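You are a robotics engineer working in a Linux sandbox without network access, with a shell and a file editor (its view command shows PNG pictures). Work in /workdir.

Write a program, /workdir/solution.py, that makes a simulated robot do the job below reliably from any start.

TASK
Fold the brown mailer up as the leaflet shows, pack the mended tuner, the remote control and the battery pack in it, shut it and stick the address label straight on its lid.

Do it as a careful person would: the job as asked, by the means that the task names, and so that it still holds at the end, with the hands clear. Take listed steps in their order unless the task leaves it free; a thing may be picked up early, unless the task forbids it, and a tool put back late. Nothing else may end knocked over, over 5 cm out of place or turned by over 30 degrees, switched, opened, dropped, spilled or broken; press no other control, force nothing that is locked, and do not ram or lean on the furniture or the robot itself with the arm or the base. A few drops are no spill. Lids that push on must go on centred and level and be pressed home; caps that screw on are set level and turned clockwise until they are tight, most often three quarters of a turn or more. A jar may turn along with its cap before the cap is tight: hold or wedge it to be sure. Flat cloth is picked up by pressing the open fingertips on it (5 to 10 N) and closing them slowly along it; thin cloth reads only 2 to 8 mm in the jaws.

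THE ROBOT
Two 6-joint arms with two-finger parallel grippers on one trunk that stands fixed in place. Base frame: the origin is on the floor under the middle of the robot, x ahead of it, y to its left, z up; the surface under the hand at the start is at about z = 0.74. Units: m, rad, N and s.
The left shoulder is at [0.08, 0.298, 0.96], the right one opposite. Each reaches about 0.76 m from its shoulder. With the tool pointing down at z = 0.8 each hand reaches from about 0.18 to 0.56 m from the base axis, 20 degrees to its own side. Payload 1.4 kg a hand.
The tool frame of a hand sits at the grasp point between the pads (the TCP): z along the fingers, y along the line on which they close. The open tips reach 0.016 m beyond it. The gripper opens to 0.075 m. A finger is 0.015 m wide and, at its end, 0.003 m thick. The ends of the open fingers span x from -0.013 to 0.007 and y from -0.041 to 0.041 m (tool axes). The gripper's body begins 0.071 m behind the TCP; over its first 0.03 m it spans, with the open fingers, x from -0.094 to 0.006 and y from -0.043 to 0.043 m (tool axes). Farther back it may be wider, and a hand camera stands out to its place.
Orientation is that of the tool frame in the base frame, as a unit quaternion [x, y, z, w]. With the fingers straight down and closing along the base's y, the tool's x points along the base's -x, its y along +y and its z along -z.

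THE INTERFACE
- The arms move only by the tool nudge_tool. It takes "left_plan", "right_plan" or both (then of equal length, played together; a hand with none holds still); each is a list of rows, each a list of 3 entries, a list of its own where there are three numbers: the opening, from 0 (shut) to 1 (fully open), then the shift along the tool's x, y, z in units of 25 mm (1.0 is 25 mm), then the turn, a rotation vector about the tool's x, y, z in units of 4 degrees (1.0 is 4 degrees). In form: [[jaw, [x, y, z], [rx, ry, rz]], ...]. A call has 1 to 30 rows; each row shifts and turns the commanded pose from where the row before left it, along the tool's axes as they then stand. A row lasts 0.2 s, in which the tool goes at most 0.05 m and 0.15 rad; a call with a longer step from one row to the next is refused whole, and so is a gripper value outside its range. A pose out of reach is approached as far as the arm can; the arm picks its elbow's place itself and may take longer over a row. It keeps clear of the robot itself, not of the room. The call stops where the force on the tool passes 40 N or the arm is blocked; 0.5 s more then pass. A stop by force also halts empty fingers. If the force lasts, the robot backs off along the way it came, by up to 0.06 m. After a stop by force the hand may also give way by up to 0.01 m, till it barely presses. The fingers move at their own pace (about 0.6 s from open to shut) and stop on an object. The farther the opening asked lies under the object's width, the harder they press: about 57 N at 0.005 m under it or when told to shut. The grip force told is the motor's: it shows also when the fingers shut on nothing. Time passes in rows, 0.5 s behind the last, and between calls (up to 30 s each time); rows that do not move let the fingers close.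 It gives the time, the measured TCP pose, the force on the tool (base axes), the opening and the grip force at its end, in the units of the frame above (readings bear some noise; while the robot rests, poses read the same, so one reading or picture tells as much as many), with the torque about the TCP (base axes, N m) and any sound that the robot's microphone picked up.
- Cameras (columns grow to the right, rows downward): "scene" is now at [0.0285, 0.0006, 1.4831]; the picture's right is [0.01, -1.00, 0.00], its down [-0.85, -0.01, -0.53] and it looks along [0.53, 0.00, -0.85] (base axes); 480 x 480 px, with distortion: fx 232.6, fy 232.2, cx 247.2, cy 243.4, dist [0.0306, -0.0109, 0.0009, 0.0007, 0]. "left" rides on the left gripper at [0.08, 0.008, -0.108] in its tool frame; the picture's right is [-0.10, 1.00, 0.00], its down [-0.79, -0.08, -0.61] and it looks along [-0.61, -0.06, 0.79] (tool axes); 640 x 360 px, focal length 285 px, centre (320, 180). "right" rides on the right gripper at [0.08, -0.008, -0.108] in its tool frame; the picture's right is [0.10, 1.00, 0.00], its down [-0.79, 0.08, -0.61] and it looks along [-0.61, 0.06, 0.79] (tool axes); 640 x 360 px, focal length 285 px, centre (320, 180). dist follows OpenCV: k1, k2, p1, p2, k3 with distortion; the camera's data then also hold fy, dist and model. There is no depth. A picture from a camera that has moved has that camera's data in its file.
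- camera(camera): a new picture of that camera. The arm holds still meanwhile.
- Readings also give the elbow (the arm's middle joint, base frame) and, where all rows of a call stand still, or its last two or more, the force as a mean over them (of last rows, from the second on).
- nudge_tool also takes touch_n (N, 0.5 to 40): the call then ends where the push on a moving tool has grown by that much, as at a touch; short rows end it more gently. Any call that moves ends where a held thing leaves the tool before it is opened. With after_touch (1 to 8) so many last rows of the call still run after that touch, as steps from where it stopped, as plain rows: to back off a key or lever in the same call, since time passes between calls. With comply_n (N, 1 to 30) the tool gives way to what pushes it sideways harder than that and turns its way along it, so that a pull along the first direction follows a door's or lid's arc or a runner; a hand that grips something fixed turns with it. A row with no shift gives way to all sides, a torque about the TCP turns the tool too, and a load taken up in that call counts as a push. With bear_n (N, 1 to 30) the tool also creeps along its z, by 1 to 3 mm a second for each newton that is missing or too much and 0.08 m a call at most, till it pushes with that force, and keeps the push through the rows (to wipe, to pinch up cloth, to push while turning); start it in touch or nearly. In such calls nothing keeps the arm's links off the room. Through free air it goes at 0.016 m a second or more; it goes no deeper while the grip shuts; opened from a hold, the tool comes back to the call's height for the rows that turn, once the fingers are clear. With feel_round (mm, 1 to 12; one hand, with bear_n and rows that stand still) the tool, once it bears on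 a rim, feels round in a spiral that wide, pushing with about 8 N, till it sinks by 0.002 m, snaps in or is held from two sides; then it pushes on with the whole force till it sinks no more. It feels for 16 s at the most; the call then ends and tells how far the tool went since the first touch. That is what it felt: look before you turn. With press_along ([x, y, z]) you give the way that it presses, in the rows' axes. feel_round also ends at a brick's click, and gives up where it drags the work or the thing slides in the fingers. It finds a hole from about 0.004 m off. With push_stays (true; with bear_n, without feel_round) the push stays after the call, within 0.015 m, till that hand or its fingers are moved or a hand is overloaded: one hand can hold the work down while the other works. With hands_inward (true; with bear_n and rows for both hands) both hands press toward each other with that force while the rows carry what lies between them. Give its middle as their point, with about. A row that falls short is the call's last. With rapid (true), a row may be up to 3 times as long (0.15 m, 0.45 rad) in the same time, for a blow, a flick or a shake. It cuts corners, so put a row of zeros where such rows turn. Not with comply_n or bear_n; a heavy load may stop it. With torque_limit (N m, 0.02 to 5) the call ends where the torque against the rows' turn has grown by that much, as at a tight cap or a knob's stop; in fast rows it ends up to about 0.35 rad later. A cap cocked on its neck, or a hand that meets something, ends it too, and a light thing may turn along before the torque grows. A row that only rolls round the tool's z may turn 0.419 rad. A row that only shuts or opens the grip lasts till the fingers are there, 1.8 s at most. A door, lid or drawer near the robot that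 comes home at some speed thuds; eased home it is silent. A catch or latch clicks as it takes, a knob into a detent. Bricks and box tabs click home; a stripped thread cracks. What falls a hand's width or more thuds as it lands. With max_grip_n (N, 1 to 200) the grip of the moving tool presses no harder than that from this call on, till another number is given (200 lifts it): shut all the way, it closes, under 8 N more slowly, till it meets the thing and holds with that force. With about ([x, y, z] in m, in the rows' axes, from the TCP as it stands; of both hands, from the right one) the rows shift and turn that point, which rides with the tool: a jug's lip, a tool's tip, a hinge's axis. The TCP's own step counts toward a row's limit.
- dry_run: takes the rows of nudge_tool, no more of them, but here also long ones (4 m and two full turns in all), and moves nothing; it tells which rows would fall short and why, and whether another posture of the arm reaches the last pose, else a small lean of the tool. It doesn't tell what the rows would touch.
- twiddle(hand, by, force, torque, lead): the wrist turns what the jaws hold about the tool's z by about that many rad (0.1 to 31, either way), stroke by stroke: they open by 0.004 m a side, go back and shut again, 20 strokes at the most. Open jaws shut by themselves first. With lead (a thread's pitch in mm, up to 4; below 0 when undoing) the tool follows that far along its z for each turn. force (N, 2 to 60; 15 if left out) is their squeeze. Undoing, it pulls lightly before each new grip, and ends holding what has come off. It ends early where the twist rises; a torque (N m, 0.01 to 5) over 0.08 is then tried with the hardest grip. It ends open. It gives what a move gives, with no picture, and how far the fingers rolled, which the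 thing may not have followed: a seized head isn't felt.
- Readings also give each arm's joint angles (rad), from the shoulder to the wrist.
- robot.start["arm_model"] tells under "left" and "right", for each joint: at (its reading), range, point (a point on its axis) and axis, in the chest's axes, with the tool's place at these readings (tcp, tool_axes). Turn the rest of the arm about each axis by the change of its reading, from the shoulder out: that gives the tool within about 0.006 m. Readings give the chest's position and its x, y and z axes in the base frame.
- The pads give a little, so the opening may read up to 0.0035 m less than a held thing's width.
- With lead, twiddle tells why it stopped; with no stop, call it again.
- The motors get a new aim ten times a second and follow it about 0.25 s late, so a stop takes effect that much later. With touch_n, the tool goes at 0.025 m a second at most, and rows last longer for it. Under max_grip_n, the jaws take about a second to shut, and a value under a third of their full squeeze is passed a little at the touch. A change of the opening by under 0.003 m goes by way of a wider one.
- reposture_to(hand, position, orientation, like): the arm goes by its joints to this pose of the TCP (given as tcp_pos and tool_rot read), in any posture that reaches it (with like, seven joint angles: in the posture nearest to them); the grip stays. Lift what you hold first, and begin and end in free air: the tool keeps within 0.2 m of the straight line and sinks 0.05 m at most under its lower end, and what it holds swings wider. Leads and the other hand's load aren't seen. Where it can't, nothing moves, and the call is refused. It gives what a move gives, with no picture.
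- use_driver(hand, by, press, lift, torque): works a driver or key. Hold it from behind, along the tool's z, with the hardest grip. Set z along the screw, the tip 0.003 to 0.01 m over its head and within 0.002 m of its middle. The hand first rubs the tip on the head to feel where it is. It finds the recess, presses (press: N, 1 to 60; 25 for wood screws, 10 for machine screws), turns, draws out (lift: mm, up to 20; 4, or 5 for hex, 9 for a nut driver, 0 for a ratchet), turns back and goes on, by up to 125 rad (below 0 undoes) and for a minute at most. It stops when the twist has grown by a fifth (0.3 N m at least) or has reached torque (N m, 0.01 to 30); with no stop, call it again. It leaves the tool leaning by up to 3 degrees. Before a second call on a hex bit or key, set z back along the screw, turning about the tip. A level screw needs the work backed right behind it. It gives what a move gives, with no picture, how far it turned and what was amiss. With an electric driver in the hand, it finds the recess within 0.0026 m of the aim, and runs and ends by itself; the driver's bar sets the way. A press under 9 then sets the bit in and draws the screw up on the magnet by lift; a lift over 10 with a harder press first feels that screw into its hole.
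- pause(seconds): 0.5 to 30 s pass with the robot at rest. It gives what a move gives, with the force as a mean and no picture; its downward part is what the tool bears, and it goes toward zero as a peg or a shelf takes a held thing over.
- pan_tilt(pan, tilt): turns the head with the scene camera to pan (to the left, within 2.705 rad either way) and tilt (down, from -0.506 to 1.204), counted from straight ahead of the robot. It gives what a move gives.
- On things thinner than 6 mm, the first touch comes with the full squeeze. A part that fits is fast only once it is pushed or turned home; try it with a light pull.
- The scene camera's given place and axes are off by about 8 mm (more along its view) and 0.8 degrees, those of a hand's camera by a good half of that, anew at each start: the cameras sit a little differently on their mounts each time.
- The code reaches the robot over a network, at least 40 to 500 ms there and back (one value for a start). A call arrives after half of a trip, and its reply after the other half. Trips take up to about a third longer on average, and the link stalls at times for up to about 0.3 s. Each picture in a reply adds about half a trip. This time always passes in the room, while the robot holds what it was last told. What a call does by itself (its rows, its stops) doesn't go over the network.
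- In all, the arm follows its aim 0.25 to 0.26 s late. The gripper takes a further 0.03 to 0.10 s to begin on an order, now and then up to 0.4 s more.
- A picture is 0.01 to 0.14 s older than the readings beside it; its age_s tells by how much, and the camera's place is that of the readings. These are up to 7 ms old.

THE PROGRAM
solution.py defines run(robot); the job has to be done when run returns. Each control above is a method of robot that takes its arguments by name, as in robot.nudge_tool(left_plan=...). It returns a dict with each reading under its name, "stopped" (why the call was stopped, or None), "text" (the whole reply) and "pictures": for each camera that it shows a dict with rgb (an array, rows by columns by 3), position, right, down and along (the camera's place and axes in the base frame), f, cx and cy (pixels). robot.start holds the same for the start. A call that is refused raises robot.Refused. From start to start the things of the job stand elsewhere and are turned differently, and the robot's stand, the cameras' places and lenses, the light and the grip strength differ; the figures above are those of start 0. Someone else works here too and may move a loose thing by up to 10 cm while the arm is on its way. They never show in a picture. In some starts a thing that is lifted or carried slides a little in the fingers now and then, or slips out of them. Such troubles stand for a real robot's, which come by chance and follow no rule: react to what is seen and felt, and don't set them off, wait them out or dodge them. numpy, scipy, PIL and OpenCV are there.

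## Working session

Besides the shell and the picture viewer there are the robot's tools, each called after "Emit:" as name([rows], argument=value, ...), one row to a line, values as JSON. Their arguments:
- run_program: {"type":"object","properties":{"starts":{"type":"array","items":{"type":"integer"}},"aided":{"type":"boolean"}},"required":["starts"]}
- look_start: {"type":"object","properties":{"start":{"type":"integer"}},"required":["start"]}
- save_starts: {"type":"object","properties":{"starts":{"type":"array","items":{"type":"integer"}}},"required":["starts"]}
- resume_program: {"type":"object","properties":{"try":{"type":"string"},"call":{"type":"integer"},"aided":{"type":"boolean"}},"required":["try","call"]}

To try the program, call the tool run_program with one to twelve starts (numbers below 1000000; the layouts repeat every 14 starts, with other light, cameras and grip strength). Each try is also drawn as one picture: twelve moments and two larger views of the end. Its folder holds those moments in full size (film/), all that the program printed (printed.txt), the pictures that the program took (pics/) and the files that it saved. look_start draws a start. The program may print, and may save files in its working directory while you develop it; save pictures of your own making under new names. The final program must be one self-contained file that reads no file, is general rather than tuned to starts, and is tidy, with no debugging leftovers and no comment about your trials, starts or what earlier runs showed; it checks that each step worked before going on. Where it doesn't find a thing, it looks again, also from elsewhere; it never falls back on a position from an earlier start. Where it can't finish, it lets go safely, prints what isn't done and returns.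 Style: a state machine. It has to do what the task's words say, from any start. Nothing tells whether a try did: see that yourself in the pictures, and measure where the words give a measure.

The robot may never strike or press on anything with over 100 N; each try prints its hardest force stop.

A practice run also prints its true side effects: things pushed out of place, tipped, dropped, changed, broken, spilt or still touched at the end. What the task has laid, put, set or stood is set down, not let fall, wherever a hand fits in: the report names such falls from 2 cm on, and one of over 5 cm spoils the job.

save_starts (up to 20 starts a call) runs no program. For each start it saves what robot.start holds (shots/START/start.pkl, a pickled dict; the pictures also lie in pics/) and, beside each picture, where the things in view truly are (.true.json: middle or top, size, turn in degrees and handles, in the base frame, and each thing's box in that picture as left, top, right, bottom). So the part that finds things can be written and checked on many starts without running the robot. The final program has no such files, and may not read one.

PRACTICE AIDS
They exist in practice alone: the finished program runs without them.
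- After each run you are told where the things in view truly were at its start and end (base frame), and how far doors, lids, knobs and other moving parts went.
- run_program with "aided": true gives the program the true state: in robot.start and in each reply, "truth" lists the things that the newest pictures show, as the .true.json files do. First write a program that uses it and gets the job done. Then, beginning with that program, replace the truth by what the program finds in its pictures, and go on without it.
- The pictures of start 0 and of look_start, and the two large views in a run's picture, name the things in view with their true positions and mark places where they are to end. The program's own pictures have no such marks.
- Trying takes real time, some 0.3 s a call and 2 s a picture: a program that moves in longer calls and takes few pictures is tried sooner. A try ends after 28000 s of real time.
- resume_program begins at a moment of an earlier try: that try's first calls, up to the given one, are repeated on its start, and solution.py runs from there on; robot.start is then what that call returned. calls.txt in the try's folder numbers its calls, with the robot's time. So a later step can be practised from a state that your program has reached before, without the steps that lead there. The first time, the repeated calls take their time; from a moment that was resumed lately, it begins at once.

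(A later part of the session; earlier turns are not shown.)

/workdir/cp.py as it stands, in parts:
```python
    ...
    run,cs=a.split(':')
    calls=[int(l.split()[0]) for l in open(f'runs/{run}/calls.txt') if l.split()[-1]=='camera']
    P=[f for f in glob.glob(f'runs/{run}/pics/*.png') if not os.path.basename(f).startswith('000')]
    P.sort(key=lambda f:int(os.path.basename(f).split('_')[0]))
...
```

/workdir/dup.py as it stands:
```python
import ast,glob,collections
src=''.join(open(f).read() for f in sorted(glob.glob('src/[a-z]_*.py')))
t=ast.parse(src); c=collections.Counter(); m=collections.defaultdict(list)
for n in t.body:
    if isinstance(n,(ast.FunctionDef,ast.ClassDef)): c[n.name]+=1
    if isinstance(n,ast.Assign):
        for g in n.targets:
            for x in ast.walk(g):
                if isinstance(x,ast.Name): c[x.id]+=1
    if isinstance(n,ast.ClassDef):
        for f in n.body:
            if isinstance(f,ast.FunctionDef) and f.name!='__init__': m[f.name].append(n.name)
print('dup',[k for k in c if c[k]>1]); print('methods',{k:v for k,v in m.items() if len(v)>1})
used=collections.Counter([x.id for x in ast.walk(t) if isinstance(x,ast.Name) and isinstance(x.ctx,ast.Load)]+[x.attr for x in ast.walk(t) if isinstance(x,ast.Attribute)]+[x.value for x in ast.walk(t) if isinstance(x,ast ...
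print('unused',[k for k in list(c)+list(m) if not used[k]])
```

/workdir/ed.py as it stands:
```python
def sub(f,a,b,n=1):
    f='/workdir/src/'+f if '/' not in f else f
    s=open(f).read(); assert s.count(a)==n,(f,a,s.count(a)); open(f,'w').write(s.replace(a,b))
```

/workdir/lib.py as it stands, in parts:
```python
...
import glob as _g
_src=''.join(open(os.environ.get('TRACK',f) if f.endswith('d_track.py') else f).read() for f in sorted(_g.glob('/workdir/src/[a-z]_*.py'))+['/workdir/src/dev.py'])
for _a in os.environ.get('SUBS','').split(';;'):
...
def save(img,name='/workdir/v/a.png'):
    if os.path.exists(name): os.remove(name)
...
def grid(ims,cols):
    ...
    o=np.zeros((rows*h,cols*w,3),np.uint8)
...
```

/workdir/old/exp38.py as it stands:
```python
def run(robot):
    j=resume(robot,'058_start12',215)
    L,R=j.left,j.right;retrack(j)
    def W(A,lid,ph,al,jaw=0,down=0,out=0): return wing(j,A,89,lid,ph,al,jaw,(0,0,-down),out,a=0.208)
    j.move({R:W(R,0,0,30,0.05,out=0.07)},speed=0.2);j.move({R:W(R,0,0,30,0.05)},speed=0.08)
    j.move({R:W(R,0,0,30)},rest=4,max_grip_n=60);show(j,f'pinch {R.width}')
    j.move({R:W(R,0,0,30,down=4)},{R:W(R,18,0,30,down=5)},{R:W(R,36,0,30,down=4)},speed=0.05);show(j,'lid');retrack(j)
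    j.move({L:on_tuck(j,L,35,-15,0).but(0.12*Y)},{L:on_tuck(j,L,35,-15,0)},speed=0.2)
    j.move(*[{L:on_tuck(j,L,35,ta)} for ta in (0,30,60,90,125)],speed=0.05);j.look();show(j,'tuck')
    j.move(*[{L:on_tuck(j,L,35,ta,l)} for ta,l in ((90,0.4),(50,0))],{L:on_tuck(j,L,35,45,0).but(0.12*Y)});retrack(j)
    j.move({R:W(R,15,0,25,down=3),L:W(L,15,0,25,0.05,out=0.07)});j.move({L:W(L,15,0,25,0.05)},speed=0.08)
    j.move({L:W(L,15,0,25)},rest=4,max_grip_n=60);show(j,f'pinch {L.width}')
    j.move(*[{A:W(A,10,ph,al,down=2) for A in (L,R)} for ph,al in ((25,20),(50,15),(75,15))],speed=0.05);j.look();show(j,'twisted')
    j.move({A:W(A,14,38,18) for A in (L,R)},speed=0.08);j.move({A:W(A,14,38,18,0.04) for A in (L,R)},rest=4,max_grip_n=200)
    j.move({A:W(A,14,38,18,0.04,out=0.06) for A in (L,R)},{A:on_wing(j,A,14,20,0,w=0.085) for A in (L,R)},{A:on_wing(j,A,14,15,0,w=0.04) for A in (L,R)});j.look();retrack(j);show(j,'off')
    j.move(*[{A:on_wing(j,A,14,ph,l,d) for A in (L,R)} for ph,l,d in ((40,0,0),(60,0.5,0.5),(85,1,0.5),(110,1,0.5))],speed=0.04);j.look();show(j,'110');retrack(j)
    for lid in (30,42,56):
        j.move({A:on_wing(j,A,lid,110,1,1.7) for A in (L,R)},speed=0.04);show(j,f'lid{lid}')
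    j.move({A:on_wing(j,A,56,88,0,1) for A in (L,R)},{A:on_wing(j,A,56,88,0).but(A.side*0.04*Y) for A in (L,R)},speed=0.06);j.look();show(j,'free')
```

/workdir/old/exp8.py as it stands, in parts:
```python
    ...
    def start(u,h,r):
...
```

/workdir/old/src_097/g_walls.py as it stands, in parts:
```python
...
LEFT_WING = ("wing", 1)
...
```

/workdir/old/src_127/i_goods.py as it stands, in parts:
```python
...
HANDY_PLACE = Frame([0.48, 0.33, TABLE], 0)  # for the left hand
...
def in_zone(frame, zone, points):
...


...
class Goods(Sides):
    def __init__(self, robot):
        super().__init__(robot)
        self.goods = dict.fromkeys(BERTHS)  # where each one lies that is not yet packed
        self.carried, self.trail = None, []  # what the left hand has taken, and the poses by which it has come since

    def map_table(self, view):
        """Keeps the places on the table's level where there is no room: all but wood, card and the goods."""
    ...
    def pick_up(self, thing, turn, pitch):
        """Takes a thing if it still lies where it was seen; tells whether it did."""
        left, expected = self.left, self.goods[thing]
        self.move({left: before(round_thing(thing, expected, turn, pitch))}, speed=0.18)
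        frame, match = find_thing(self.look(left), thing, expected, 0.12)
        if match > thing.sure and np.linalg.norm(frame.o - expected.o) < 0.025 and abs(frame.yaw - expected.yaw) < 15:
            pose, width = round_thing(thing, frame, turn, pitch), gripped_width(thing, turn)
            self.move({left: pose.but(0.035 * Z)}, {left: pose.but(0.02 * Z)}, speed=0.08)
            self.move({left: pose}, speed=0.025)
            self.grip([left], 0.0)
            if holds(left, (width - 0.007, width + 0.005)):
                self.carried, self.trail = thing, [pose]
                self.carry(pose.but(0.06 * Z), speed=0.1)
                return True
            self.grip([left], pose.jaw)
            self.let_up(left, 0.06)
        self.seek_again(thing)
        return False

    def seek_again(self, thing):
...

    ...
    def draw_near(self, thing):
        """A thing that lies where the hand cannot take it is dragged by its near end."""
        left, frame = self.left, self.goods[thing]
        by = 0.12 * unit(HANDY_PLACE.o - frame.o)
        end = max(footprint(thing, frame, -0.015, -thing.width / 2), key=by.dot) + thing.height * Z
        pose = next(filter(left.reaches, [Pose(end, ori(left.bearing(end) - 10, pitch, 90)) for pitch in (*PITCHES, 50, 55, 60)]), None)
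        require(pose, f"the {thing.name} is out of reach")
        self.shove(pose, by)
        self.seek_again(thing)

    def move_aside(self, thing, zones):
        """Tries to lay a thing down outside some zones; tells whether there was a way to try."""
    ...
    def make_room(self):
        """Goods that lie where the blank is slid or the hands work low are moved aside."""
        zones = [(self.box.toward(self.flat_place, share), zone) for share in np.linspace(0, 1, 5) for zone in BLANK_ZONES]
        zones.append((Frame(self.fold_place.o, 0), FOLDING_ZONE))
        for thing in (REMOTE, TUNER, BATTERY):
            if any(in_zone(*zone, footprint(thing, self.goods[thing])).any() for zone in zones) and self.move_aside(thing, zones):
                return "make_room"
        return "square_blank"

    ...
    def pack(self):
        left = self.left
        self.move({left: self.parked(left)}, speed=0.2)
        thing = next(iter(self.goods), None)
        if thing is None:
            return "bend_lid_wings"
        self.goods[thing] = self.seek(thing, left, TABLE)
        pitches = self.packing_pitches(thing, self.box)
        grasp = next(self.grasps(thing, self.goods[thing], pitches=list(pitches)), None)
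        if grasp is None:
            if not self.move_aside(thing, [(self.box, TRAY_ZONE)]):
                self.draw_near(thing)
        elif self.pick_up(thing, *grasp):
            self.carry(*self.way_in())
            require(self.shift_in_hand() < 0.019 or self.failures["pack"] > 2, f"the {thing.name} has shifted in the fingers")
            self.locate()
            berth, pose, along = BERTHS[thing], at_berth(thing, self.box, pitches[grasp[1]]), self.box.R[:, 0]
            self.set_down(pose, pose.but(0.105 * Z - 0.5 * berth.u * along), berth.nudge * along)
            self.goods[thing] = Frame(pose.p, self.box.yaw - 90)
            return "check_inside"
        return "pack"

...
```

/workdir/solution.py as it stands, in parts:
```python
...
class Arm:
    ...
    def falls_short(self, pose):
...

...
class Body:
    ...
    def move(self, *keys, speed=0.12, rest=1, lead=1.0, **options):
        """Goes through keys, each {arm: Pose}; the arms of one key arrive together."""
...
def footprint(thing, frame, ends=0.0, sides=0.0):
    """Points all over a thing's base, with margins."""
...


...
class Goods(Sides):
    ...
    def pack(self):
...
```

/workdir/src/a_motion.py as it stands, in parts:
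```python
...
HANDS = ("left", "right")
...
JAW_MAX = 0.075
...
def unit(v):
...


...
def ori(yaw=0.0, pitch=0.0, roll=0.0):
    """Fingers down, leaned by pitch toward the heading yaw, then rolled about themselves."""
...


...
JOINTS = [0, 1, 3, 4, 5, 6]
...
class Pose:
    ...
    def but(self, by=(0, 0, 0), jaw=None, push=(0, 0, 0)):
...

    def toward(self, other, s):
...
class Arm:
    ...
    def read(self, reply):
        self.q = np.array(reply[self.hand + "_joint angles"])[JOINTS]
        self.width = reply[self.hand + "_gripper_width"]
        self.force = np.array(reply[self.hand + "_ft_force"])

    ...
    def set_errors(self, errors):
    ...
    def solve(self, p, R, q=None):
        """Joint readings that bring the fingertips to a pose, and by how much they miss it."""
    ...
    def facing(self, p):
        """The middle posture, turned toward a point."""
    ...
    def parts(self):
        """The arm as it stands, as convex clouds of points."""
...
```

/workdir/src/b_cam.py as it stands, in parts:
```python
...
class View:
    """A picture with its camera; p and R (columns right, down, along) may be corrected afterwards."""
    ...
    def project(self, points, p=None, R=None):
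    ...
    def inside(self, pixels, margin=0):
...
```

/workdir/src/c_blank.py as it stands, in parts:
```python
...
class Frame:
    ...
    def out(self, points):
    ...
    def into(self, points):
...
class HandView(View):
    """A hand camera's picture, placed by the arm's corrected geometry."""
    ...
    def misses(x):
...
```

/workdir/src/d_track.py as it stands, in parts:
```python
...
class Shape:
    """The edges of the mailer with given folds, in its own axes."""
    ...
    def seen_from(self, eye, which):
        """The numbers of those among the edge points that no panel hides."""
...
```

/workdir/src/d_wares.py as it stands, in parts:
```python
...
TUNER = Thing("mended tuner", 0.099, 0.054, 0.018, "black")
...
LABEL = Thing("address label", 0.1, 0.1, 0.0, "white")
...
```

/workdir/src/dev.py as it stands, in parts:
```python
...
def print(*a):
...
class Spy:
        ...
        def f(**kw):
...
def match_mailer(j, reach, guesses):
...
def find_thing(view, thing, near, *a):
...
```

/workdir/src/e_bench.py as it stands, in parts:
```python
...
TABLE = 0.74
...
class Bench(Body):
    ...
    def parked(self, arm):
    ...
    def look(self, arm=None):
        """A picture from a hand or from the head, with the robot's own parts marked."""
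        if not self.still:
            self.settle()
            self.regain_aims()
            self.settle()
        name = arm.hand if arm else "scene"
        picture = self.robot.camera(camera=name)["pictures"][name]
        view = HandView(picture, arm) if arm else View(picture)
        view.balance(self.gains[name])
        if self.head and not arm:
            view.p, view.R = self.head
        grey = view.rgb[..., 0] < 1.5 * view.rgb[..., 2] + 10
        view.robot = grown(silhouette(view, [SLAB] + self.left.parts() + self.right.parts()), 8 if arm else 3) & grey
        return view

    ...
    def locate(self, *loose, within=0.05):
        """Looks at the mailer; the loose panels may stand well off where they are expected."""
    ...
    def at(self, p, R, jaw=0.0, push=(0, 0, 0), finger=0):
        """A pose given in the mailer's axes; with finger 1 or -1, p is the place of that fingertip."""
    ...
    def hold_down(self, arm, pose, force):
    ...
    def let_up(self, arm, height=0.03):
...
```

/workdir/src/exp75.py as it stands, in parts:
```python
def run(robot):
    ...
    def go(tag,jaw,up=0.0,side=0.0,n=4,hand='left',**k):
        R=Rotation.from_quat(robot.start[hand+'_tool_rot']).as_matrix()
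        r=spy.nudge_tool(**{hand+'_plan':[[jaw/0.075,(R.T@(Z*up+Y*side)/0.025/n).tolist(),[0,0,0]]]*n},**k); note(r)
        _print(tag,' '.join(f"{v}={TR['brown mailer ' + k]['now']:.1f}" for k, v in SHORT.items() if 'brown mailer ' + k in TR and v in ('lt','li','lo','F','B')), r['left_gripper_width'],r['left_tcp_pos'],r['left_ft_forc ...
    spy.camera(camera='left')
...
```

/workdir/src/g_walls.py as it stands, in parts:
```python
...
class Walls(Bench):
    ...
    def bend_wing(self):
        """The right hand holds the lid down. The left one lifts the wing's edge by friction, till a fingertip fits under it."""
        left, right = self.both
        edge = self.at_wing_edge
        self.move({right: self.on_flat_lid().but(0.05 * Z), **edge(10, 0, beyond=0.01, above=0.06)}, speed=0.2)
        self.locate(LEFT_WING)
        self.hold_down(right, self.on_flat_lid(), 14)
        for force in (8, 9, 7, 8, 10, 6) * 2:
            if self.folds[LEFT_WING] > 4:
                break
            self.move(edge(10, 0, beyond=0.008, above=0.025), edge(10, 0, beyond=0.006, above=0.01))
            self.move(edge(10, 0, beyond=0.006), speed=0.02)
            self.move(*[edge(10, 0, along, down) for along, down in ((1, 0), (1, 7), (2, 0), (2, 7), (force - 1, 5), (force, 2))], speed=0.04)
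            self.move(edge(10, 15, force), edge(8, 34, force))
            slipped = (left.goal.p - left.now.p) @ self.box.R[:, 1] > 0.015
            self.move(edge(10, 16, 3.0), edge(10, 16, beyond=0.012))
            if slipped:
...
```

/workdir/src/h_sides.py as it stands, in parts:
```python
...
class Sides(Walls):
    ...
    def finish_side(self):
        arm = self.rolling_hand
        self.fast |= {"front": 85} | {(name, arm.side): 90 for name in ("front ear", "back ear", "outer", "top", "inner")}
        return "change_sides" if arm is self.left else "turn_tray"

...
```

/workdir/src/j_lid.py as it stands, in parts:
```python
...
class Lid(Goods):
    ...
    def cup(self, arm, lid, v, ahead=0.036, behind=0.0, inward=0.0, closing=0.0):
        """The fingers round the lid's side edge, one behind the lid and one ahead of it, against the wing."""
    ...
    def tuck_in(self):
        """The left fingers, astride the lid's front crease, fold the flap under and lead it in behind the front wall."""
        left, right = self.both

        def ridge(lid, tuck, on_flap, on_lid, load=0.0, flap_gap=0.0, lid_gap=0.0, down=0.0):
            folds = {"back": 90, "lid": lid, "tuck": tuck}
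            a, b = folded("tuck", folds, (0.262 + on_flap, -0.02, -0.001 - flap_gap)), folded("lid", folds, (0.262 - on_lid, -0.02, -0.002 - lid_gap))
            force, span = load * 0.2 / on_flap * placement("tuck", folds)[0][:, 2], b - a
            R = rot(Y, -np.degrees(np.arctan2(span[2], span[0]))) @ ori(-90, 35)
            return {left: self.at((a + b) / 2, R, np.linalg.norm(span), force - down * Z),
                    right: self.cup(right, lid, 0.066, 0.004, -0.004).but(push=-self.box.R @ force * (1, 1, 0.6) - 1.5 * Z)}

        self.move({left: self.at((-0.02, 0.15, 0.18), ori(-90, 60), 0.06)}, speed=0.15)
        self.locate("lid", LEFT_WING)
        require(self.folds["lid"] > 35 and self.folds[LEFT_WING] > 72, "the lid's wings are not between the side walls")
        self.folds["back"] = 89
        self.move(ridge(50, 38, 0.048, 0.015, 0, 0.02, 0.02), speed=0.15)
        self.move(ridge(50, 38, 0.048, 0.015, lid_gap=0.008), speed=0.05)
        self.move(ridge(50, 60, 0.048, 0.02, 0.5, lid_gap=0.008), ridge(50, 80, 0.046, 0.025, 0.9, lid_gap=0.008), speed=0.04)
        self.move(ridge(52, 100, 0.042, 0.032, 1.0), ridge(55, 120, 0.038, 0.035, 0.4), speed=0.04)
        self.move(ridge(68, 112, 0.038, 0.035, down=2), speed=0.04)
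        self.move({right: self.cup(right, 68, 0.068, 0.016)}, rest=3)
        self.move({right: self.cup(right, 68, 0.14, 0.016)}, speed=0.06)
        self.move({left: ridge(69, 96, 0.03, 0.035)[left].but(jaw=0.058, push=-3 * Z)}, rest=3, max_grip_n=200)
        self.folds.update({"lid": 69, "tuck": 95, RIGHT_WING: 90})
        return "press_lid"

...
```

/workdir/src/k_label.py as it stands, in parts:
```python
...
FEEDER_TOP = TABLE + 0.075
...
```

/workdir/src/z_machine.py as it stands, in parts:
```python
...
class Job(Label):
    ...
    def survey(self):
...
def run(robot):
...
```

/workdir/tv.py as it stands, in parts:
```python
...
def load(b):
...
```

```bash
cd /workdir && cat > rp.py <<'E'
"""replay of a tidy run's pictures; joint angles are recovered from the camera poses"""
import importlib.util,glob,os,json,pickle,sys
exec(''.join(open(f).read() for f in sorted(glob.glob('/workdir/src/[a-z]_*.py'))))
np.set_printoptions(precision=3,suppress=True,linewidth=200)
class Replay:
    class Refused(Exception): pass
    def __init__(s,run):
        s.start=pickle.load(open(f"shots/{run.split('start')[1]}/start.pkl",'rb'))
        calls=[int(l.split()[0]) for l in open(f'runs/{run}/calls.txt') if l.split()[-1]=='camera']
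        P=sorted([f for f in glob.glob(f'runs/{run}/pics/*.png') if not os.path.basename(f).startswith('000')],key=lambda f:int(os.path.basename(f).split('_')[0]))
        s.calls,s.P,s.i=calls,P,0; s.mount={}
        for h in HANDS:
            s.mount[h]=HandView(s.start['pictures'][h],Arm(s.start,h)).on_tool
    def pic(s,i):
        d=json.load(open(s.P[i][:-3]+'json')); d['rgb']=cv2.imread(s.P[i])[...,::-1].copy(); return s.P[i].split('_')[-1][:-4],d
    def reply(s,**k):
        r={'text':'','stopped':None}
        for a in s.j.both:
            q=np.zeros(7); q[JOINTS]=a.q_goal; r[a.hand+'_joint angles']=q; r[a.hand+'_gripper_width']=a.goal.jaw; r[a.hand+'_ft_force']=np.zeros(3)
        return r
    nudge_tool=pause=pan_tilt=reply
    def pose(s,i):
        h,d=s.pic(i)
        if h in HANDS:
            a=s.j.arms[h]; b=copy(a); b.set_errors(np.zeros(15)); v=View(d); R=v.R@s.mount[h][1].T; p=v.p-R@s.mount[h][0]
            b.limits=a.limits+[-0.1,0.1]; a.q,miss=b.solve(p,R,b.facing(p)); assert miss<1e-3,miss
        return h,d
    def camera(s,camera):
        h,d=s.pose(s.i); assert h==camera,(h,camera,s.calls[s.i]); s.i+=1
        return {'pictures':{h:d}}
    def goto(s,call,wl=None,wr=None):
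        s.i=s.calls.index(call); s.pose(s.i); s.pose(s.i+1); s.j.still=True
        if wl is not None: s.j.left.width=wl
        if wr is not None: s.j.right.width=wr
def begin(run):
    r=Replay(run); j=r.j=Job(r); j.survey(); return r,j
E
cat > r157.py <<'E'
from rp import *
r,j=begin('128_start157')
print(j.box.o,j.box.yaw,[np.degrees(a.offset) for a in j.both],[a.errors[6:]*1e3 for a in j.both])
j.box=Frame([0.35,-0.05,TABLE],0)
import lib
ims=[]
for c,wl,prior in ((102,0.075,0),(117,0.04,27),(117,0.04,0),(146,0.075,0),(161,0.04,27)):
    r.goto(c,wl,0); j.folds[LEFT_WING]=prior; views=j.match_mailer({'back':6,LEFT_WING:32},[j.folds]); print(c,j.box.o,j.box.yaw,{k:round(v,1) for k,v in j.folds.items() if v})
    if c<120 and (c,prior)!=(117,0):
      for v in views[:2]:
        im=v.rgb.copy(); S=Shape(j.folds); p=S.points[S.seen_from(j.box.into(v.p),np.ones(len(S.points),bool))]; uv=v.project(j.box.out(p)); uv=uv[v.inside(uv,2)].round().astype(int)
        for x,y in uv: cv2.circle(im,(int(x),int(y)),1,(0,255,0),-1)
        ims.append(im[::-1,::-1])
lib.save(lib.grid(ims,2))
E
cat > r174.py <<'E'
from rp import *
r,j=begin('128_start174')
print(j.box.o,j.box.yaw,{t.name:(f.o,f.yaw) for t,f in j.goods.items()},j.flat_place.o)
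print([ (c,os.path.basename(p)) for c,p in zip(r.calls,r.P)][13:24])
true=Frame([0.41,0.432,TABLE],-20)
for c in (486,489,498,483,513):
    r.goto(c,0.075); h=r.pic(r.i)[0]; f,m=find_thing(j.look(j.arms.get(h)),TUNER,true,0.12); print(c,h,(f.o-true.o)*1e3,f.yaw,m)
print('gap',KDTree(j.taken).query(footprint(TUNER,true))[0].min())
pickle.dump((j.taken,),open('/tmp/taken174.pkl','wb'))
E
(time python3 r157.py) > /tmp/a.txt 2>&1 & python3 r174.py; wait; cat /tmp/a.txt
```

```text
[0.293 0.049 0.74 ] 16.160840007526954 {'mended tuner': (array([0.487, 0.357, 0.74 ]), np.float64(-20.0)), 'battery pack': (array([0.64 , 0.272, 0.74 ]), np.float64(55.0)), 'remote control': (array([0.331, 0.379, 0.74 ]), np.float64(21.5))} [0.33 0.11 0.74]
[(44, '055_scene.png'), (47, '059_left.png'), (59, '074_left.png'), (71, '089_left.png'), (83, '104_left.png'), (84, '105_right.png'), (85, '106_scene.png'), (94, '116_left.png'), (95, '117_right.png'), (96, '119_scene.png'), (100, '123_left.png')]
486 scene [-3.76   6.705  0.   ] -11.5 0.71556807
489 left [-4.954  3.932  0.   ] -18.5 1.4367636
498 left [-5.695  3.962  0.   ] -1.5 1.1147768
483 left [-5.457  3.078  0.   ] -2.0 1.1181273
513 left [-5.457  3.078  0.   ] -1.5 1.1127595
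gap 0.015863044745094992
[ 0.349 -0.102  0.74 ] -15.017162269020487 [array([ 0.332, -0.368,  0.653,  1.608,  1.045, -1.003]), array([-0.013, -0.54 ,  0.811,  1.078, -0.419, -2.238])] [array([-0.583,  1.278, -1.777, -8.418, -1.943, 15.736, -1.65 , -6.266,  6.016]), array([ 0.57 , -1.299,  1.156,  1.169, -0.094, -6.096, -2.949, -3.866, -6.125])]
102 [ 0.3509 -0.0485  0.74  ] -1.2323973273188331 {'back': np.float64(2.1), 'lid': np.float64(-0.9), ('wing', 1): np.float64(1.3), ('wing', -1): np.float64(-2.2)}
117 [ 0.3523 -0.0523  0.74  ] -1.332971296028697 {'back': np.float64(-0.4), 'lid': np.float64(0.1), ('wing', 1): np.float64(32.2), ('wing', -1): np.float64(-2.3)}
117 [ 0.353  -0.0526  0.74  ] -1.118889079858555 {'back': np.float64(-1.1), 'lid': np.float64(2.3), ('wing', 1): np.float64(-1.3), ('wing', -1): np.float64(-2.7)}
146 [ 0.3501 -0.0487  0.74  ] -1.266943738930038 {'back': np.float64(2.2), 'lid': np.float64(-0.9), ('wing', 1): np.float64(11.4), ('wing', -1): np.float64(-3.5)}
161 [ 0.3523 -0.0526  0.74  ] -1.2141590698973395 {'back': np.float64(-0.3), 'lid': np.float64(-0.0), ('wing', 1): np.float64(33.1), ('wing', -1): np.float64(-2.8)}

real	0m14.987s
user	0m13.640s
sys	0m1.359s
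```

View /workdir/v/a.png

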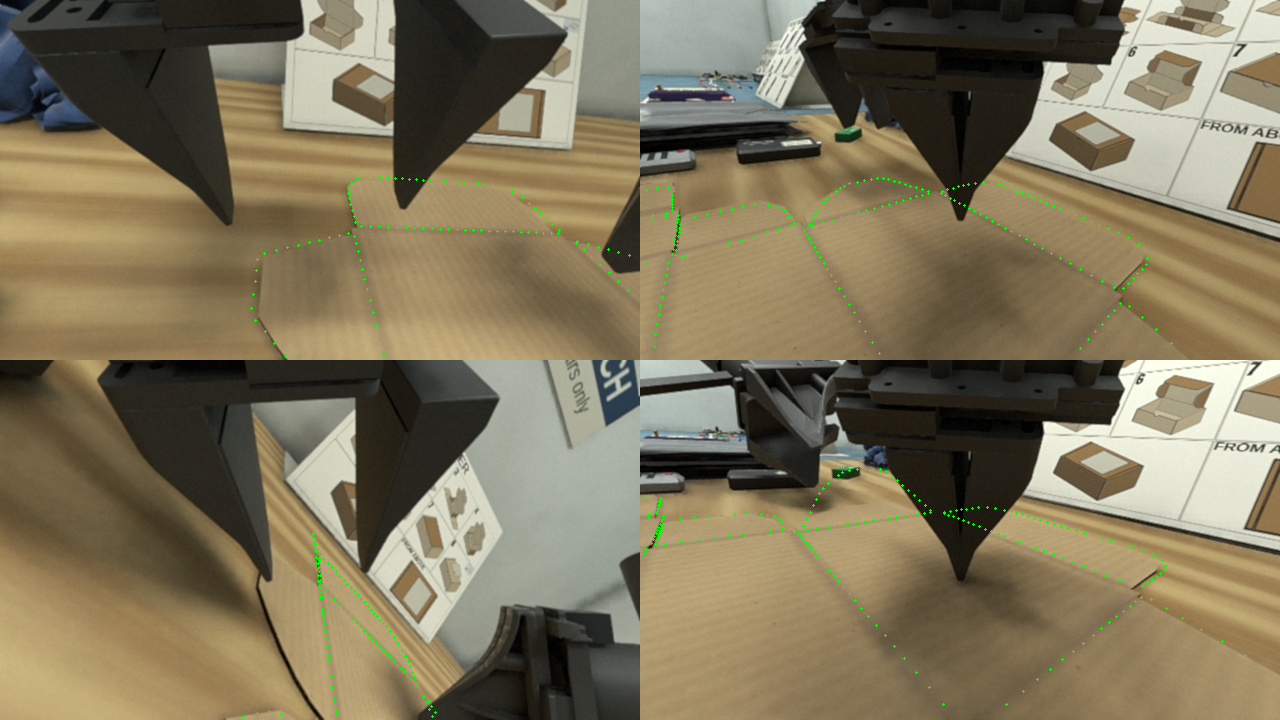

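```bash
cd /workdir && python3 - <<'E'
from ed import sub
sub('g_walls.py','''        self.locate(LEFT_WING)
        self.hold_down(right''','''        self.locate(LEFT_WING)
        if self.folds[LEFT_WING] < 18 or self.visits["bend_wing"] % 2:  # a bend is hard to see from above, and lifting twice does no harm
            self.folds[LEFT_WING] = 0
        self.hold_down(right''')
sub('i_goods.py','''        frame, match = find_thing(self.look(left), thing, expected, 0.12)
        if match > thing.sure and np''','''        confirmed = self.misses[thing] % 2  # it was sought anew just now, so a glimpse past its neighbours will do
        frame, match = find_thing(self.look(left), thing, expected, *((0.006, 0) if confirmed else (0.12, 90)))
        if match > thing.sure - 0.4 * confirmed and np''')
sub('i_goods.py','''                self.carried, self.trail = thing, [pose]
''','''                self.carried, self.trail, self.misses[thing] = thing, [pose], 0
''')
sub('i_goods.py','''            self.let_up(left, 0.06)
        self.seek_again(thing)
''','''            self.let_up(left, 0.06)
        self.misses[thing] += 1
        self.seek_again(thing)
''')
sub('i_goods.py','''and the poses by which it has come since
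''','''and the poses by which it has come since
        self.misses = Counter()  # how often in a row each thing could not be taken
''')
sub('i_goods.py','''        by = 0.12 * unit(HANDY_PLACE.o - frame.o)
''','''        way, self.misses[thing] = HANDY_PLACE.o - frame.o, 0
        by = np.clip(np.linalg.norm(way), 0.03, 0.12) * unit(way)
''')
sub('i_goods.py','''        if grasp is None:
            if not self.move_aside''','''        if self.misses[thing] > 2:
            self.draw_near(thing)
        elif grasp is None:
            if not self.move_aside''')
sub('i_goods.py','''            if any(in_zone(*zone, footprint(thing, self.goods[thing])).any() for zone in zones) and self.move_aside(thing, zones):
''','''            in_the_way = any(in_zone(*zone, footprint(thing, self.goods[thing])).any() for zone in zones)
            if in_the_way and self.misses[thing] < 4 and self.move_aside(thing, zones):
''')
E
cat > r174.py <<'E'
from rp import *
r,j=begin('128_start174')
exp=Frame([0.405,0.436,TABLE],-18.5)
for c in (498,483):
    r.goto(c,0.075); h=r.pic(r.i)[0]; v=j.look(j.arms.get(h))
    for d in ((0,0,0),(0.03,0,0),(0,-0.03,0),(0,0.03,0),(0,0.06,0)):
        f,m=find_thing(v,TUNER,Frame(exp.out(d),exp.yaw),0.006,0); print(c,h,d,(f.o-exp.o)*1e3,f.yaw,m)
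E
cat > r155.py <<'E'
from rp import *
r,j=begin('128_start155'); print(j.flat_place.o)
near=Frame([0.321,-0.304,FEEDER_TOP],-31); last=None
for i,(c,p) in enumerate(zip(r.calls,r.P)):
    if 'scene' in p and 40<c<640:
        r.i=i; j.still=True; j.right.q=j.right.solve(j.parked(j.right).p,j.parked(j.right).R,j.right.facing(j.parked(j.right).p))[0]
        f,m=find_thing(j.look(),LABEL,near,0.03,15)
        if m>1.1 and (last is None or abs(f.yaw-last.yaw)>1.6 or np.linalg.norm(f.o-last.o)>0.004): print(c,f.o,f.yaw,round(m,2),'prev',last and pc); last=f
        if m>1.1: pc=c
E
python3 r155.py > /tmp/a.txt 2>&1 & python3 r174.py; wait; cat /tmp/a.txt; sed -n 112,232p src/g_walls.py
```

```text
498 left (0, 0, 0) [4.428 0.627 0.   ] -18.5 1.1031904
498 left (0.03, 0, 0) [18.022 -2.867  0.   ] -15.5 0.723653
498 left (0, -0.03, 0) [ -9.505 -15.801   0.   ] -13.5 0.2119703
498 left (0, 0.03, 0) [-2.823 19.926  0.   ] -23.5 -0.07530779
498 left (0, 0.06, 0) [10.831 70.19   0.   ] -21.5 -0.07209584
483 left (0, 0, 0) [4.428 0.627 0.   ] -18.5 1.1064634
483 left (0.03, 0, 0) [17.704 -3.815  0.   ] -17.0 0.72935665
483 left (0, -0.03, 0) [ -9.505 -15.801   0.   ] -13.5 0.22200999
483 left (0, 0.03, 0) [-1.875 19.608  0.   ] -23.5 -0.066449195
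483 left (0, 0.06, 0) [10.514 69.242  0.   ] -19.5 -0.05139634
Traceback (most recent call last):
  File "/workdir/r155.py", line 2, in <module>
    r,j=begin('128_start155'); print(j.flat_place.o)
        ~~~~~^^^^^^^^^^^^^^^^
  File "/workdir/rp.py", line 36, in begin
    r=Replay(run); j=r.j=Job(r); j.survey(); return r,j
  File "/workdir/rp.py", line 8, in __init__
    s.start=pickle.load(open(f"shots/{run.split('start')[1]}/start.pkl",'rb'))
                        ~~~~^^^^^^^^^^^^^^^^^^^^^^^^^^^^^^^^^^^^^^^^^^^^^^^^^
FileNotFoundError: [Errno 2] No such file or directory: 'shots/155/start.pkl'
        arm = self.right if self.wall_is_set and shortfall(self.right) < shortfall(self.left) + 0.008 else self.left
        self.move({arm: self.at((0.02, arm.side * 0.24, 0.17), ori(-arm.side * 70, 45), 0.06)}, round_wing(0.06, 0.06), speed=0.15)
        self.locate("back", "lid")
        self.move(round_wing(0.06, 0.05), round_wing(0.05 if self.wall_is_set else 0.03), speed=0.06)
        self.grip([arm], 0.0, 60 if self.wall_is_set else 25, rest=6)
        require(holds(arm, ONE_CARD), "the wing is not between the fingers")
        if not self.wall_is_set:
            return "raise_back_wall"
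        if arm is self.right:
            return "raise_front_wall"
        self.slide([arm], self.near_place)
        return "set_back_wall"

    def draw_by_floor(self):
        """The left hand draws the mailer nearer by its floor."""
        left = self.left

        def on_floor():
            return self.at((-0.02, -0.005, 0.005), ori(-15, 15))

        self.move({left: on_floor().but(0.14 * Z)}, speed=0.2)
        self.hold_down(left, on_floor(), 4)
        self.slide([left], Frame(self.near_place.o, self.box.yaw), 4)
        self.catch_up([left])
        self.let_up(left, 0.14)
        self.locate()
        self.park()

    def raise_back_wall(self):
        """The left hand swings lid and wall up by the wing while the right one holds the floor."""
        left, right = self.both

        def on_floor():
            return self.at((-0.015, 0.04, 0.005), ori(55, 32))

        self.move({right: on_floor().but(0.03 * Z)}, speed=0.2)
        self.hold_down(right, on_floor(), 14)
        self.move(*[{left: self.by_wing(left, back, min(10, back / 3), wing, slant, push=1.8 * vec(-sind(back), 0, cosd(back)))}
                    for back, wing, slant in WALL_SWING if back > self.folds["back"]], speed=0.06, max_grip_n=12)
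        self.move({left: self.by_wing(left, 84, 3, 0, 30, push=(-1.5, 0, -4))}, max_grip_n=60, rest=3)
        require(holds(left, ONE_CARD), "the wing slipped from the fingers")
        self.folds.update({"back": 82, "lid": 5, LEFT_WING: 2})
        self.let_up(right)
        return "set_back_wall"

    def set_back_wall(self):
        """Held by both wings the wall is bent far over, to stay up, and the lid a little back, out of the sides' way."""
        left, right = self.both

        def wings(back, lid, push=(0, 0, 0)):
            return {left: self.by_wing(left, back, lid, min(lid, 0), 30, push=push), right: self.by_wing(right, back, lid, 0, max(24, 0.29 * (back + lid)), push=push)}

        def open_at(out):
            return {right: self.by_wing(right, self.folds["back"], self.folds["lid"], 0, 28, 0.06, out=out)}

        self.move({right: self.at((-0.03, -0.1, 0.1), ori(55, 35, 30), 0.06)}, open_at(0.06), speed=0.15)
        self.locate("back")
        self.move(open_at(0.05), open_at(0), speed=0.08)
        self.grip([right], 0.0, 60, rest=5)
        require(all(holds(arm, ONE_CARD) for arm in self.both), "a wing is not between the fingers")
        self.move(wings(80, 0))
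        if not self.wall_is_set:
            self.box = self.near_place
            self.move(wings(80, 0), speed=0.06)
            self.folds["back"] = 72
            self.locate("back")
            self.move(wings(85, 3, (-1.5, 0, -5)), wings(100, 8, (-2, 0, -5)), wings(118, 6, (-1.5, 0, -3.5)), wings(136, 7, (-1, 0, -2.8)), speed=0.06, rest=4)
            self.move(wings(130, -26, (-1, 0, -4)), speed=0.05, rest=3)
            self.move(wings(110, -10, (-1, 0, -2)), wings(88, -6), speed=0.06)
        self.box = self.fold_place
        self.move(wings(88, -6, (0.4, 0, 0)), speed=0.06)
        self.move({left: self.by_wing(left, 86, -7, 0, 30, 0.06)}, rest=4, max_grip_n=200)
        self.move({left: self.by_wing(left, 88, -7, 0, 25, 0.06, out=0.052)}, {left: self.at((-0.03, 0.17, 0.15), ori(-75, 40), JAW_MAX)}, speed=0.15)
        self.folds.update({"back": 84, "lid": -7, LEFT_WING: -3})
        return "raise_front_wall"

    def raise_front_wall(self):
        """The right hand lifts its side of the mailer by the wing, so that the left one can take the front wall and turn it up."""
        left, right = self.both

        def lifted(deg, down=0.0):
            pivot, turn = self.box.out((0, 0.16, 0)), rot(self.box.R[:, 0], -deg)
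            return {right: Pose(pivot + turn @ (level.p - pivot), turn @ level.R, 0.0, -down * Z)}

        def under(u, z, tilt, jaw=JAW_MAX):
            return {left: self.at((u, 0.03, z), rot(Y, -tilt) @ ori(-90, 38), jaw, finger=-1)}

        def wall_at(deg, jaw=0.0, down=0.0, radius=0.041):
            v, pitch = self.front_wall_grip
            return {left: self.at((-0.064 - radius * cosd(deg), v, 0.002 + radius * sind(deg)), rot(Y, deg - 90) @ ori(-90, pitch), jaw, -down * Z)}

        self.box = self.wall_place
        level = self.by_wing(right, 80, -2, 0, 23)
        for _ in range(3):
            self.move(lifted(6), lifted(0), speed=0.06)
            self.move(under(-0.16, 0.11, 15), speed=0.2)
            self.locate("front", "back")
            if self.folds["front"] > 28:
                self.move(wall_at(max(40, self.folds["front"]), 0.05, radius=0.09), {**lifted(0, 3), **wall_at(48, 0.03)}, speed=0.06)
            else:
                self.move(lifted(22), speed=0.06)
                self.move(under(-0.165, 0.055, 18), under(-0.16, 0.026, 26), speed=0.08)
                self.move(under(-0.137, 0.02, 42), under(-0.105, 0.019, 46), under(-0.104, 0.019, 46, 0.044), speed=0.05)
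                self.move({**lifted(10), **under(-0.098, 0.025, 46, 0.016)}, {**lifted(0, 3), **wall_at(46)}, speed=0.04, max_grip_n=40)
            self.move(wall_at(48), rest=4, max_grip_n=40)
            if holds(left, (ONE_CARD[0], 0.01)):
                break
            self.move({**lifted(0), **under(-0.17, 0.05, 30, 0.04)})
        require(holds(left, (ONE_CARD[0], 0.01)), "the front wall is not between the fingers")
        self.move(wall_at(60, down=2), wall_at(75, down=3), wall_at(92, down=4), speed=0.06, max_grip_n=200)
        require(holds(left, (ONE_CARD[0], 0.01)), "the front wall slipped from the fingers")
        self.move({right: self.by_wing(right, 78, -3, 0, 23, 0.07)}, rest=3)
        self.move({right: self.by_wing(right, 80, -3, 10, 23, 0.07, out=0.055)}, {right: self.at((0.01, -0.19, 0.13), ori(70, 48, 20), 0.06)}, speed=0.15)
        self.folds.update({"front": 86, "back": 71})
        self.locate("front", "back")
        require(self.folds["back"] > SET_WALL, "the back wall does not stay up")
        self.slide_home(left, self.fold_place)
        self.bear_on(left, 8)
        return "hold_right_ears"
```

Emit:
save_starts(starts=[155,163,149,141])

```text
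shots/155: start.pkl, pics/000_scene.true.json, pics/000_right.true.json, pics/000_left.true.json
shots/163: start.pkl, pics/000_scene.true.json, pics/000_right.true.json, pics/000_left.true.json
shots/149: start.pkl, pics/000_scene.true.json, pics/000_right.true.json, pics/000_left.true.json
shots/141: start.pkl, pics/000_scene.true.json, pics/000_right.true.json, pics/000_left.true.json
```

```bash
cd /workdir && python3 - <<'E'
from ed import sub
sub('g_walls.py','# a bend is hard to see from above, and lifting twice does no harm','# a bend is hard to see from above, so only every other try trusts it')
E
python3 r155.py
```

```text
[0.36 0.03 0.74]
44 [ 0.322 -0.306  0.815] -31.0 1.78 prev None
627 [ 0.303 -0.307  0.815] -23.0 1.77 prev 601
```

```bash
cd /workdir && awk '$1>=596 && $1<=632' runs/128_start155/calls.txt | tr '\n' ';'; python3 - <<'E'
from rp import *
import lib
r=Replay('128_start155'); ims=[]
for c,p in zip(r.calls,r.P):
    if 'scene' in p and 585<c<640:
        im=cv2.resize(cv2.imread(p)[150:290,170:400,::-1],None,fx=2.7,fy=2.7,interpolation=cv2.INTER_CUBIC).copy(); cv2.putText(im,str(c),(5,20),0,0.7,(255,0,0),2); ims.append(im)
lib.save(lib.grid(ims,2))
E
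```

```text
596 1022.7 s nudge_tool;597 1025.9 s nudge_tool;598 1027.2 s pause;599 1027.5 s camera;600 1028.0 s camera;601 1028.5 s camera;602 1032.3 s nudge_tool;603 1035.3 s nudge_tool;604 1040.2 s nudge_tool;605 1042.7 s nudge_tool;606 1045.5 s nudge_tool;607 1048.6 s nudge_tool;608 1049.9 s pause;609 1051.2 s pause;610 1051.5 s camera;611 1051.9 s camera;612 1052.4 s camera;613 1055.3 s nudge_tool;614 1057.0 s nudge_tool;615 1059.4 s nudge_tool;616 1062.0 s nudge_tool;617 1064.3 s nudge_tool;618 1066.9 s nudge_tool;619 1069.1 s nudge_tool;620 1071.3 s nudge_tool;621 1075.7 s nudge_tool;622 1078.8 s nudge_tool;623 1083.6 s nudge_tool;624 1084.9 s pause;625 1085.2 s camera;626 1085.7 s camera;627 1086.2 s camera;628 1088.3 s nudge_tool;629 1089.7 s pause;630 1090.0 s camera;631 1090.5 s camera;632 1090.9 s camera;
```

View /workdir/v/a.png

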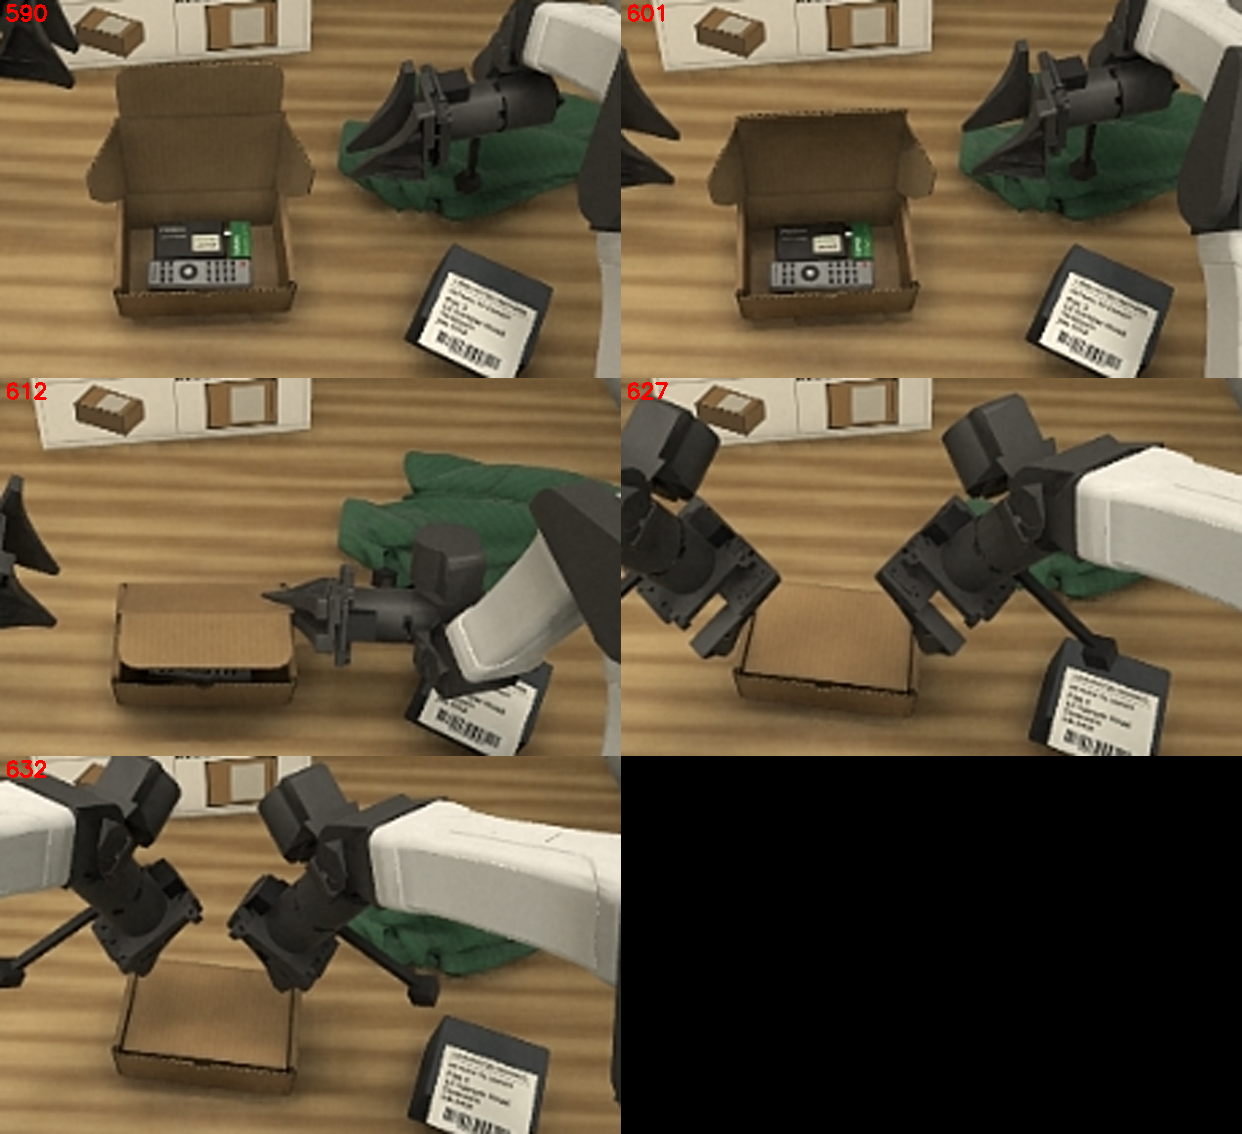

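```bash
cd /workdir && cat > r155b.py <<'E'
from rp import *
from scipy.spatial import ConvexHull
r,j=begin('128_start155'); a=j.right
j.box=Frame([0.435,0,TABLE],0); j.folds.update({(n,s):90 for n in ("front ear", "back ear", "outer", "top", "inner") for s in (1,-1)}); j.folds.update({'front':85,'back':89,'lid':50,'tuck':35,LEFT_WING:86,RIGHT_WING:172})
r.goto(610,0.06,0.006); j.locate('lid'); print(j.box.o,j.box.yaw,j.folds['lid']); j.folds['back']=89
F=Frame([0.349,-0.321,TABLE],-31)
names='f f f f palm wristrod stalk cam motor fore1 fore2 upper'.split()
def rep(tag,pose):
    a.q=a.solve(pose.p,pose.R,a.q)[0]
    out=[]
    for n,p in zip(names,a.parts()):
        w=np.random.dirichlet(np.ones(len(p))*0.03,3000)@p; L=F.into(np.vstack([p,w]))
        d=np.maximum((np.abs(L[:,:2])-[0.063,0.06]).max(1),L[:,2]-0.075); k=d.argmin()
        if d[k]<0.02: out.append(f'{n} {d[k]*1e3:.0f} at {F.out(L[k])} low {p[:,2].min()-TABLE:.3f}')
    print(tag,out)
for lid in (30,50,55,60,68): rep(f'lid{lid}',j.cup(a,lid,0.066,0.004,-0.004))
for v in (0.08,0.1,0.12,0.14): rep(f'v{v}',j.cup(a,68,v,0.016))
for v in (0.11,0.12,0.14): rep(f'v{v} up',j.cup(a,68,v,0.016).but(0.03*Z))
p0=j.cup(a,68,0.14,0.016); p1=j.at((-0.04,-0.12,0.16),ori(50,25),JAW_MAX)
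for s in (0.1,0.2,0.3,0.4,0.6): rep(f's{s}',p0.toward(p1,s))
E
python3 r155b.py
```

```text
[ 0.417 -0.003  0.74 ] 0.14253956626656872 54.67509404167484
lid30 []
lid50 []
lid55 []
lid60 []
lid68 []
v0.08 []
v0.1 ['palm 18 at [ 0.321 -0.215  0.833] low 0.063']
v0.12 ['palm 9 at [ 0.356 -0.244  0.814] low 0.061', 'cam 8 at [ 0.436 -0.293  0.818] low 0.059', 'fore1 19 at [ 0.331 -0.29   0.834] low 0.094']
v0.14 ['palm -5 at [ 0.36  -0.263  0.81 ] low 0.059', 'stalk 10 at [ 0.431 -0.29   0.825] low 0.071', 'cam 1 at [ 0.432 -0.307  0.815] low 0.056', 'fore1 15 at [ 0.328 -0.31   0.83 ] low 0.090']
v0.11 up []
v0.12 up ['palm 19 at [ 0.37  -0.241  0.834] low 0.089', 'cam 20 at [ 0.445 -0.286  0.834] low 0.086']
v0.14 up ['palm 16 at [ 0.372 -0.25   0.831] low 0.087', 'cam 9 at [ 0.445 -0.301  0.824] low 0.084']
s0.1 ['palm 4 at [ 0.351 -0.249  0.819] low 0.072', 'stalk 5 at [ 0.43  -0.297  0.82 ] low 0.076', 'cam -9 at [ 0.419 -0.304  0.803] low 0.061']
s0.2 ['palm 17 at [ 0.34  -0.226  0.832] low 0.087', 'stalk 10 at [ 0.409 -0.29   0.825] low 0.085', 'cam -5 at [ 0.411 -0.313  0.81 ] low 0.070']
s0.3 ['cam 7 at [ 0.391 -0.296  0.822] low 0.082']
s0.4 []
s0.6 []
```

```bash
cd /workdir && python3 - <<'E'
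from ed import sub
sub('j_lid.py','''self.move({right: self.cup(right, 68, 0.14, 0.016)}, speed=0.06)''','''self.move({right: self.cup(right, 68, 0.113, 0.016)}, {right: self.cup(right, 68, 0.14, 0.016).but(0.05 * Z)}, speed=0.06)''')
sub('/workdir/r155b.py','p0=j.cup(a,68,0.14,0.016);','p0=j.cup(a,68,0.14,0.016).but(0.05*Z); print(a.falls_short(p0));')
E
python3 r155b.py | tail -6; cat src/[a-z]_*.py > solution.py; python3 -c "import solution"; python3 dup.py; diff old/solution_127_tidy.py solution.py; cat > mk.py <<'E'
from rp import *
r,j=begin('128_start174')
j.box=j.packing_place; j.goods[TUNER]=Frame([0.405,0.436,TABLE],-18.5)
r.i=r.calls.index(492); print(j.pack(),j.misses.values())
r.i=r.calls.index(492)
import rp
rp.holds=lambda a,w:True
try: print(j.pack())
except Exception as e: print(repr(e),j.carried and j.carried.name,j.misses.values(),j.trail[0].p)
j.carried=None; j.misses[TUNER]=3; seq=[492,495,501,504]
cam=r.camera
def camera(camera): r.i=r.calls.index(seq.pop(0)); return cam(camera)
r.camera=camera; print(j.pack(),j.misses.values())
E
python3 mk.py
```

```text
7.009505077780426e-07
s0.1 []
s0.2 []
s0.3 []
s0.4 []
s0.6 []
dup []
methods {'toward': ['Pose', 'Frame'], 'at': ['EdgeMap', 'Bench']}
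unused ['run']
1223a1224,1225
>         if self.folds[LEFT_WING] < 18 or self.visits["bend_wing"] % 2:  # a bend is hard to see from above, so only every other try trusts it
>             self.folds[LEFT_WING] = 0
1717a1720
>         self.misses = Counter()  # how often in a row each thing could not be taken
1804,1805c1807,1809
<         frame, match = find_thing(self.look(left), thing, expected, 0.12)
<         if match > thing.sure and np.linalg.norm(frame.o - expected.o) < 0.025 and abs(frame.yaw - expected.yaw) < 15:
---
>         confirmed = self.misses[thing] % 2  # it was sought anew just now, so a glimpse past its neighbours will do
>         frame, match = find_thing(self.look(left), thing, expected, *((0.006, 0) if confirmed else (0.12, 90)))
>         if match > thing.sure - 0.4 * confirmed and np.linalg.norm(frame.o - expected.o) < 0.025 and abs(frame.yaw - expected.yaw) < 15:
1811c1815
<                 self.carried, self.trail = thing, [pose]
---
>                 self.carried, self.trail, self.misses[thing] = thing, [pose], 0
1815a1820
>         self.misses[thing] += 1
1865c1870,1871
<         by = 0.12 * unit(HANDY_PLACE.o - frame.o)
---
>         way, self.misses[thing] = HANDY_PLACE.o - frame.o, 0
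>         by = np.clip(np.linalg.norm(way), 0.03, 0.12) * unit(way)
1888c1894,1895
<             if any(in_zone(*zone, footprint(thing, self.goods[thing])).any() for zone in zones) and self.move_aside(thing, zones):
---
>             in_the_way = any(in_zone(*zone, footprint(thing, self.goods[thing])).any() for zone in zones)
>             if in_the_way and self.misses[thing] < 4 and self.move_aside(thing, zones):
1929c1936,1938
<         if grasp is None:
---
>         if self.misses[thing] > 2:
>             self.draw_near(thing)
>         elif grasp is None:
2101c2110
<         self.move({right: self.cup(right, 68, 0.14, 0.016)}, speed=0.06)
---
>         self.move({right: self.cup(right, 68, 0.113, 0.016)}, {right: self.cup(right, 68, 0.14, 0.016).but(0.05 * Z)}, speed=0.06)
pack dict_values([1])
Failed('the mended tuner slipped from the fingers') mended tuner dict_values([0]) [0.407 0.437 0.746]
pack dict_values([0])
```

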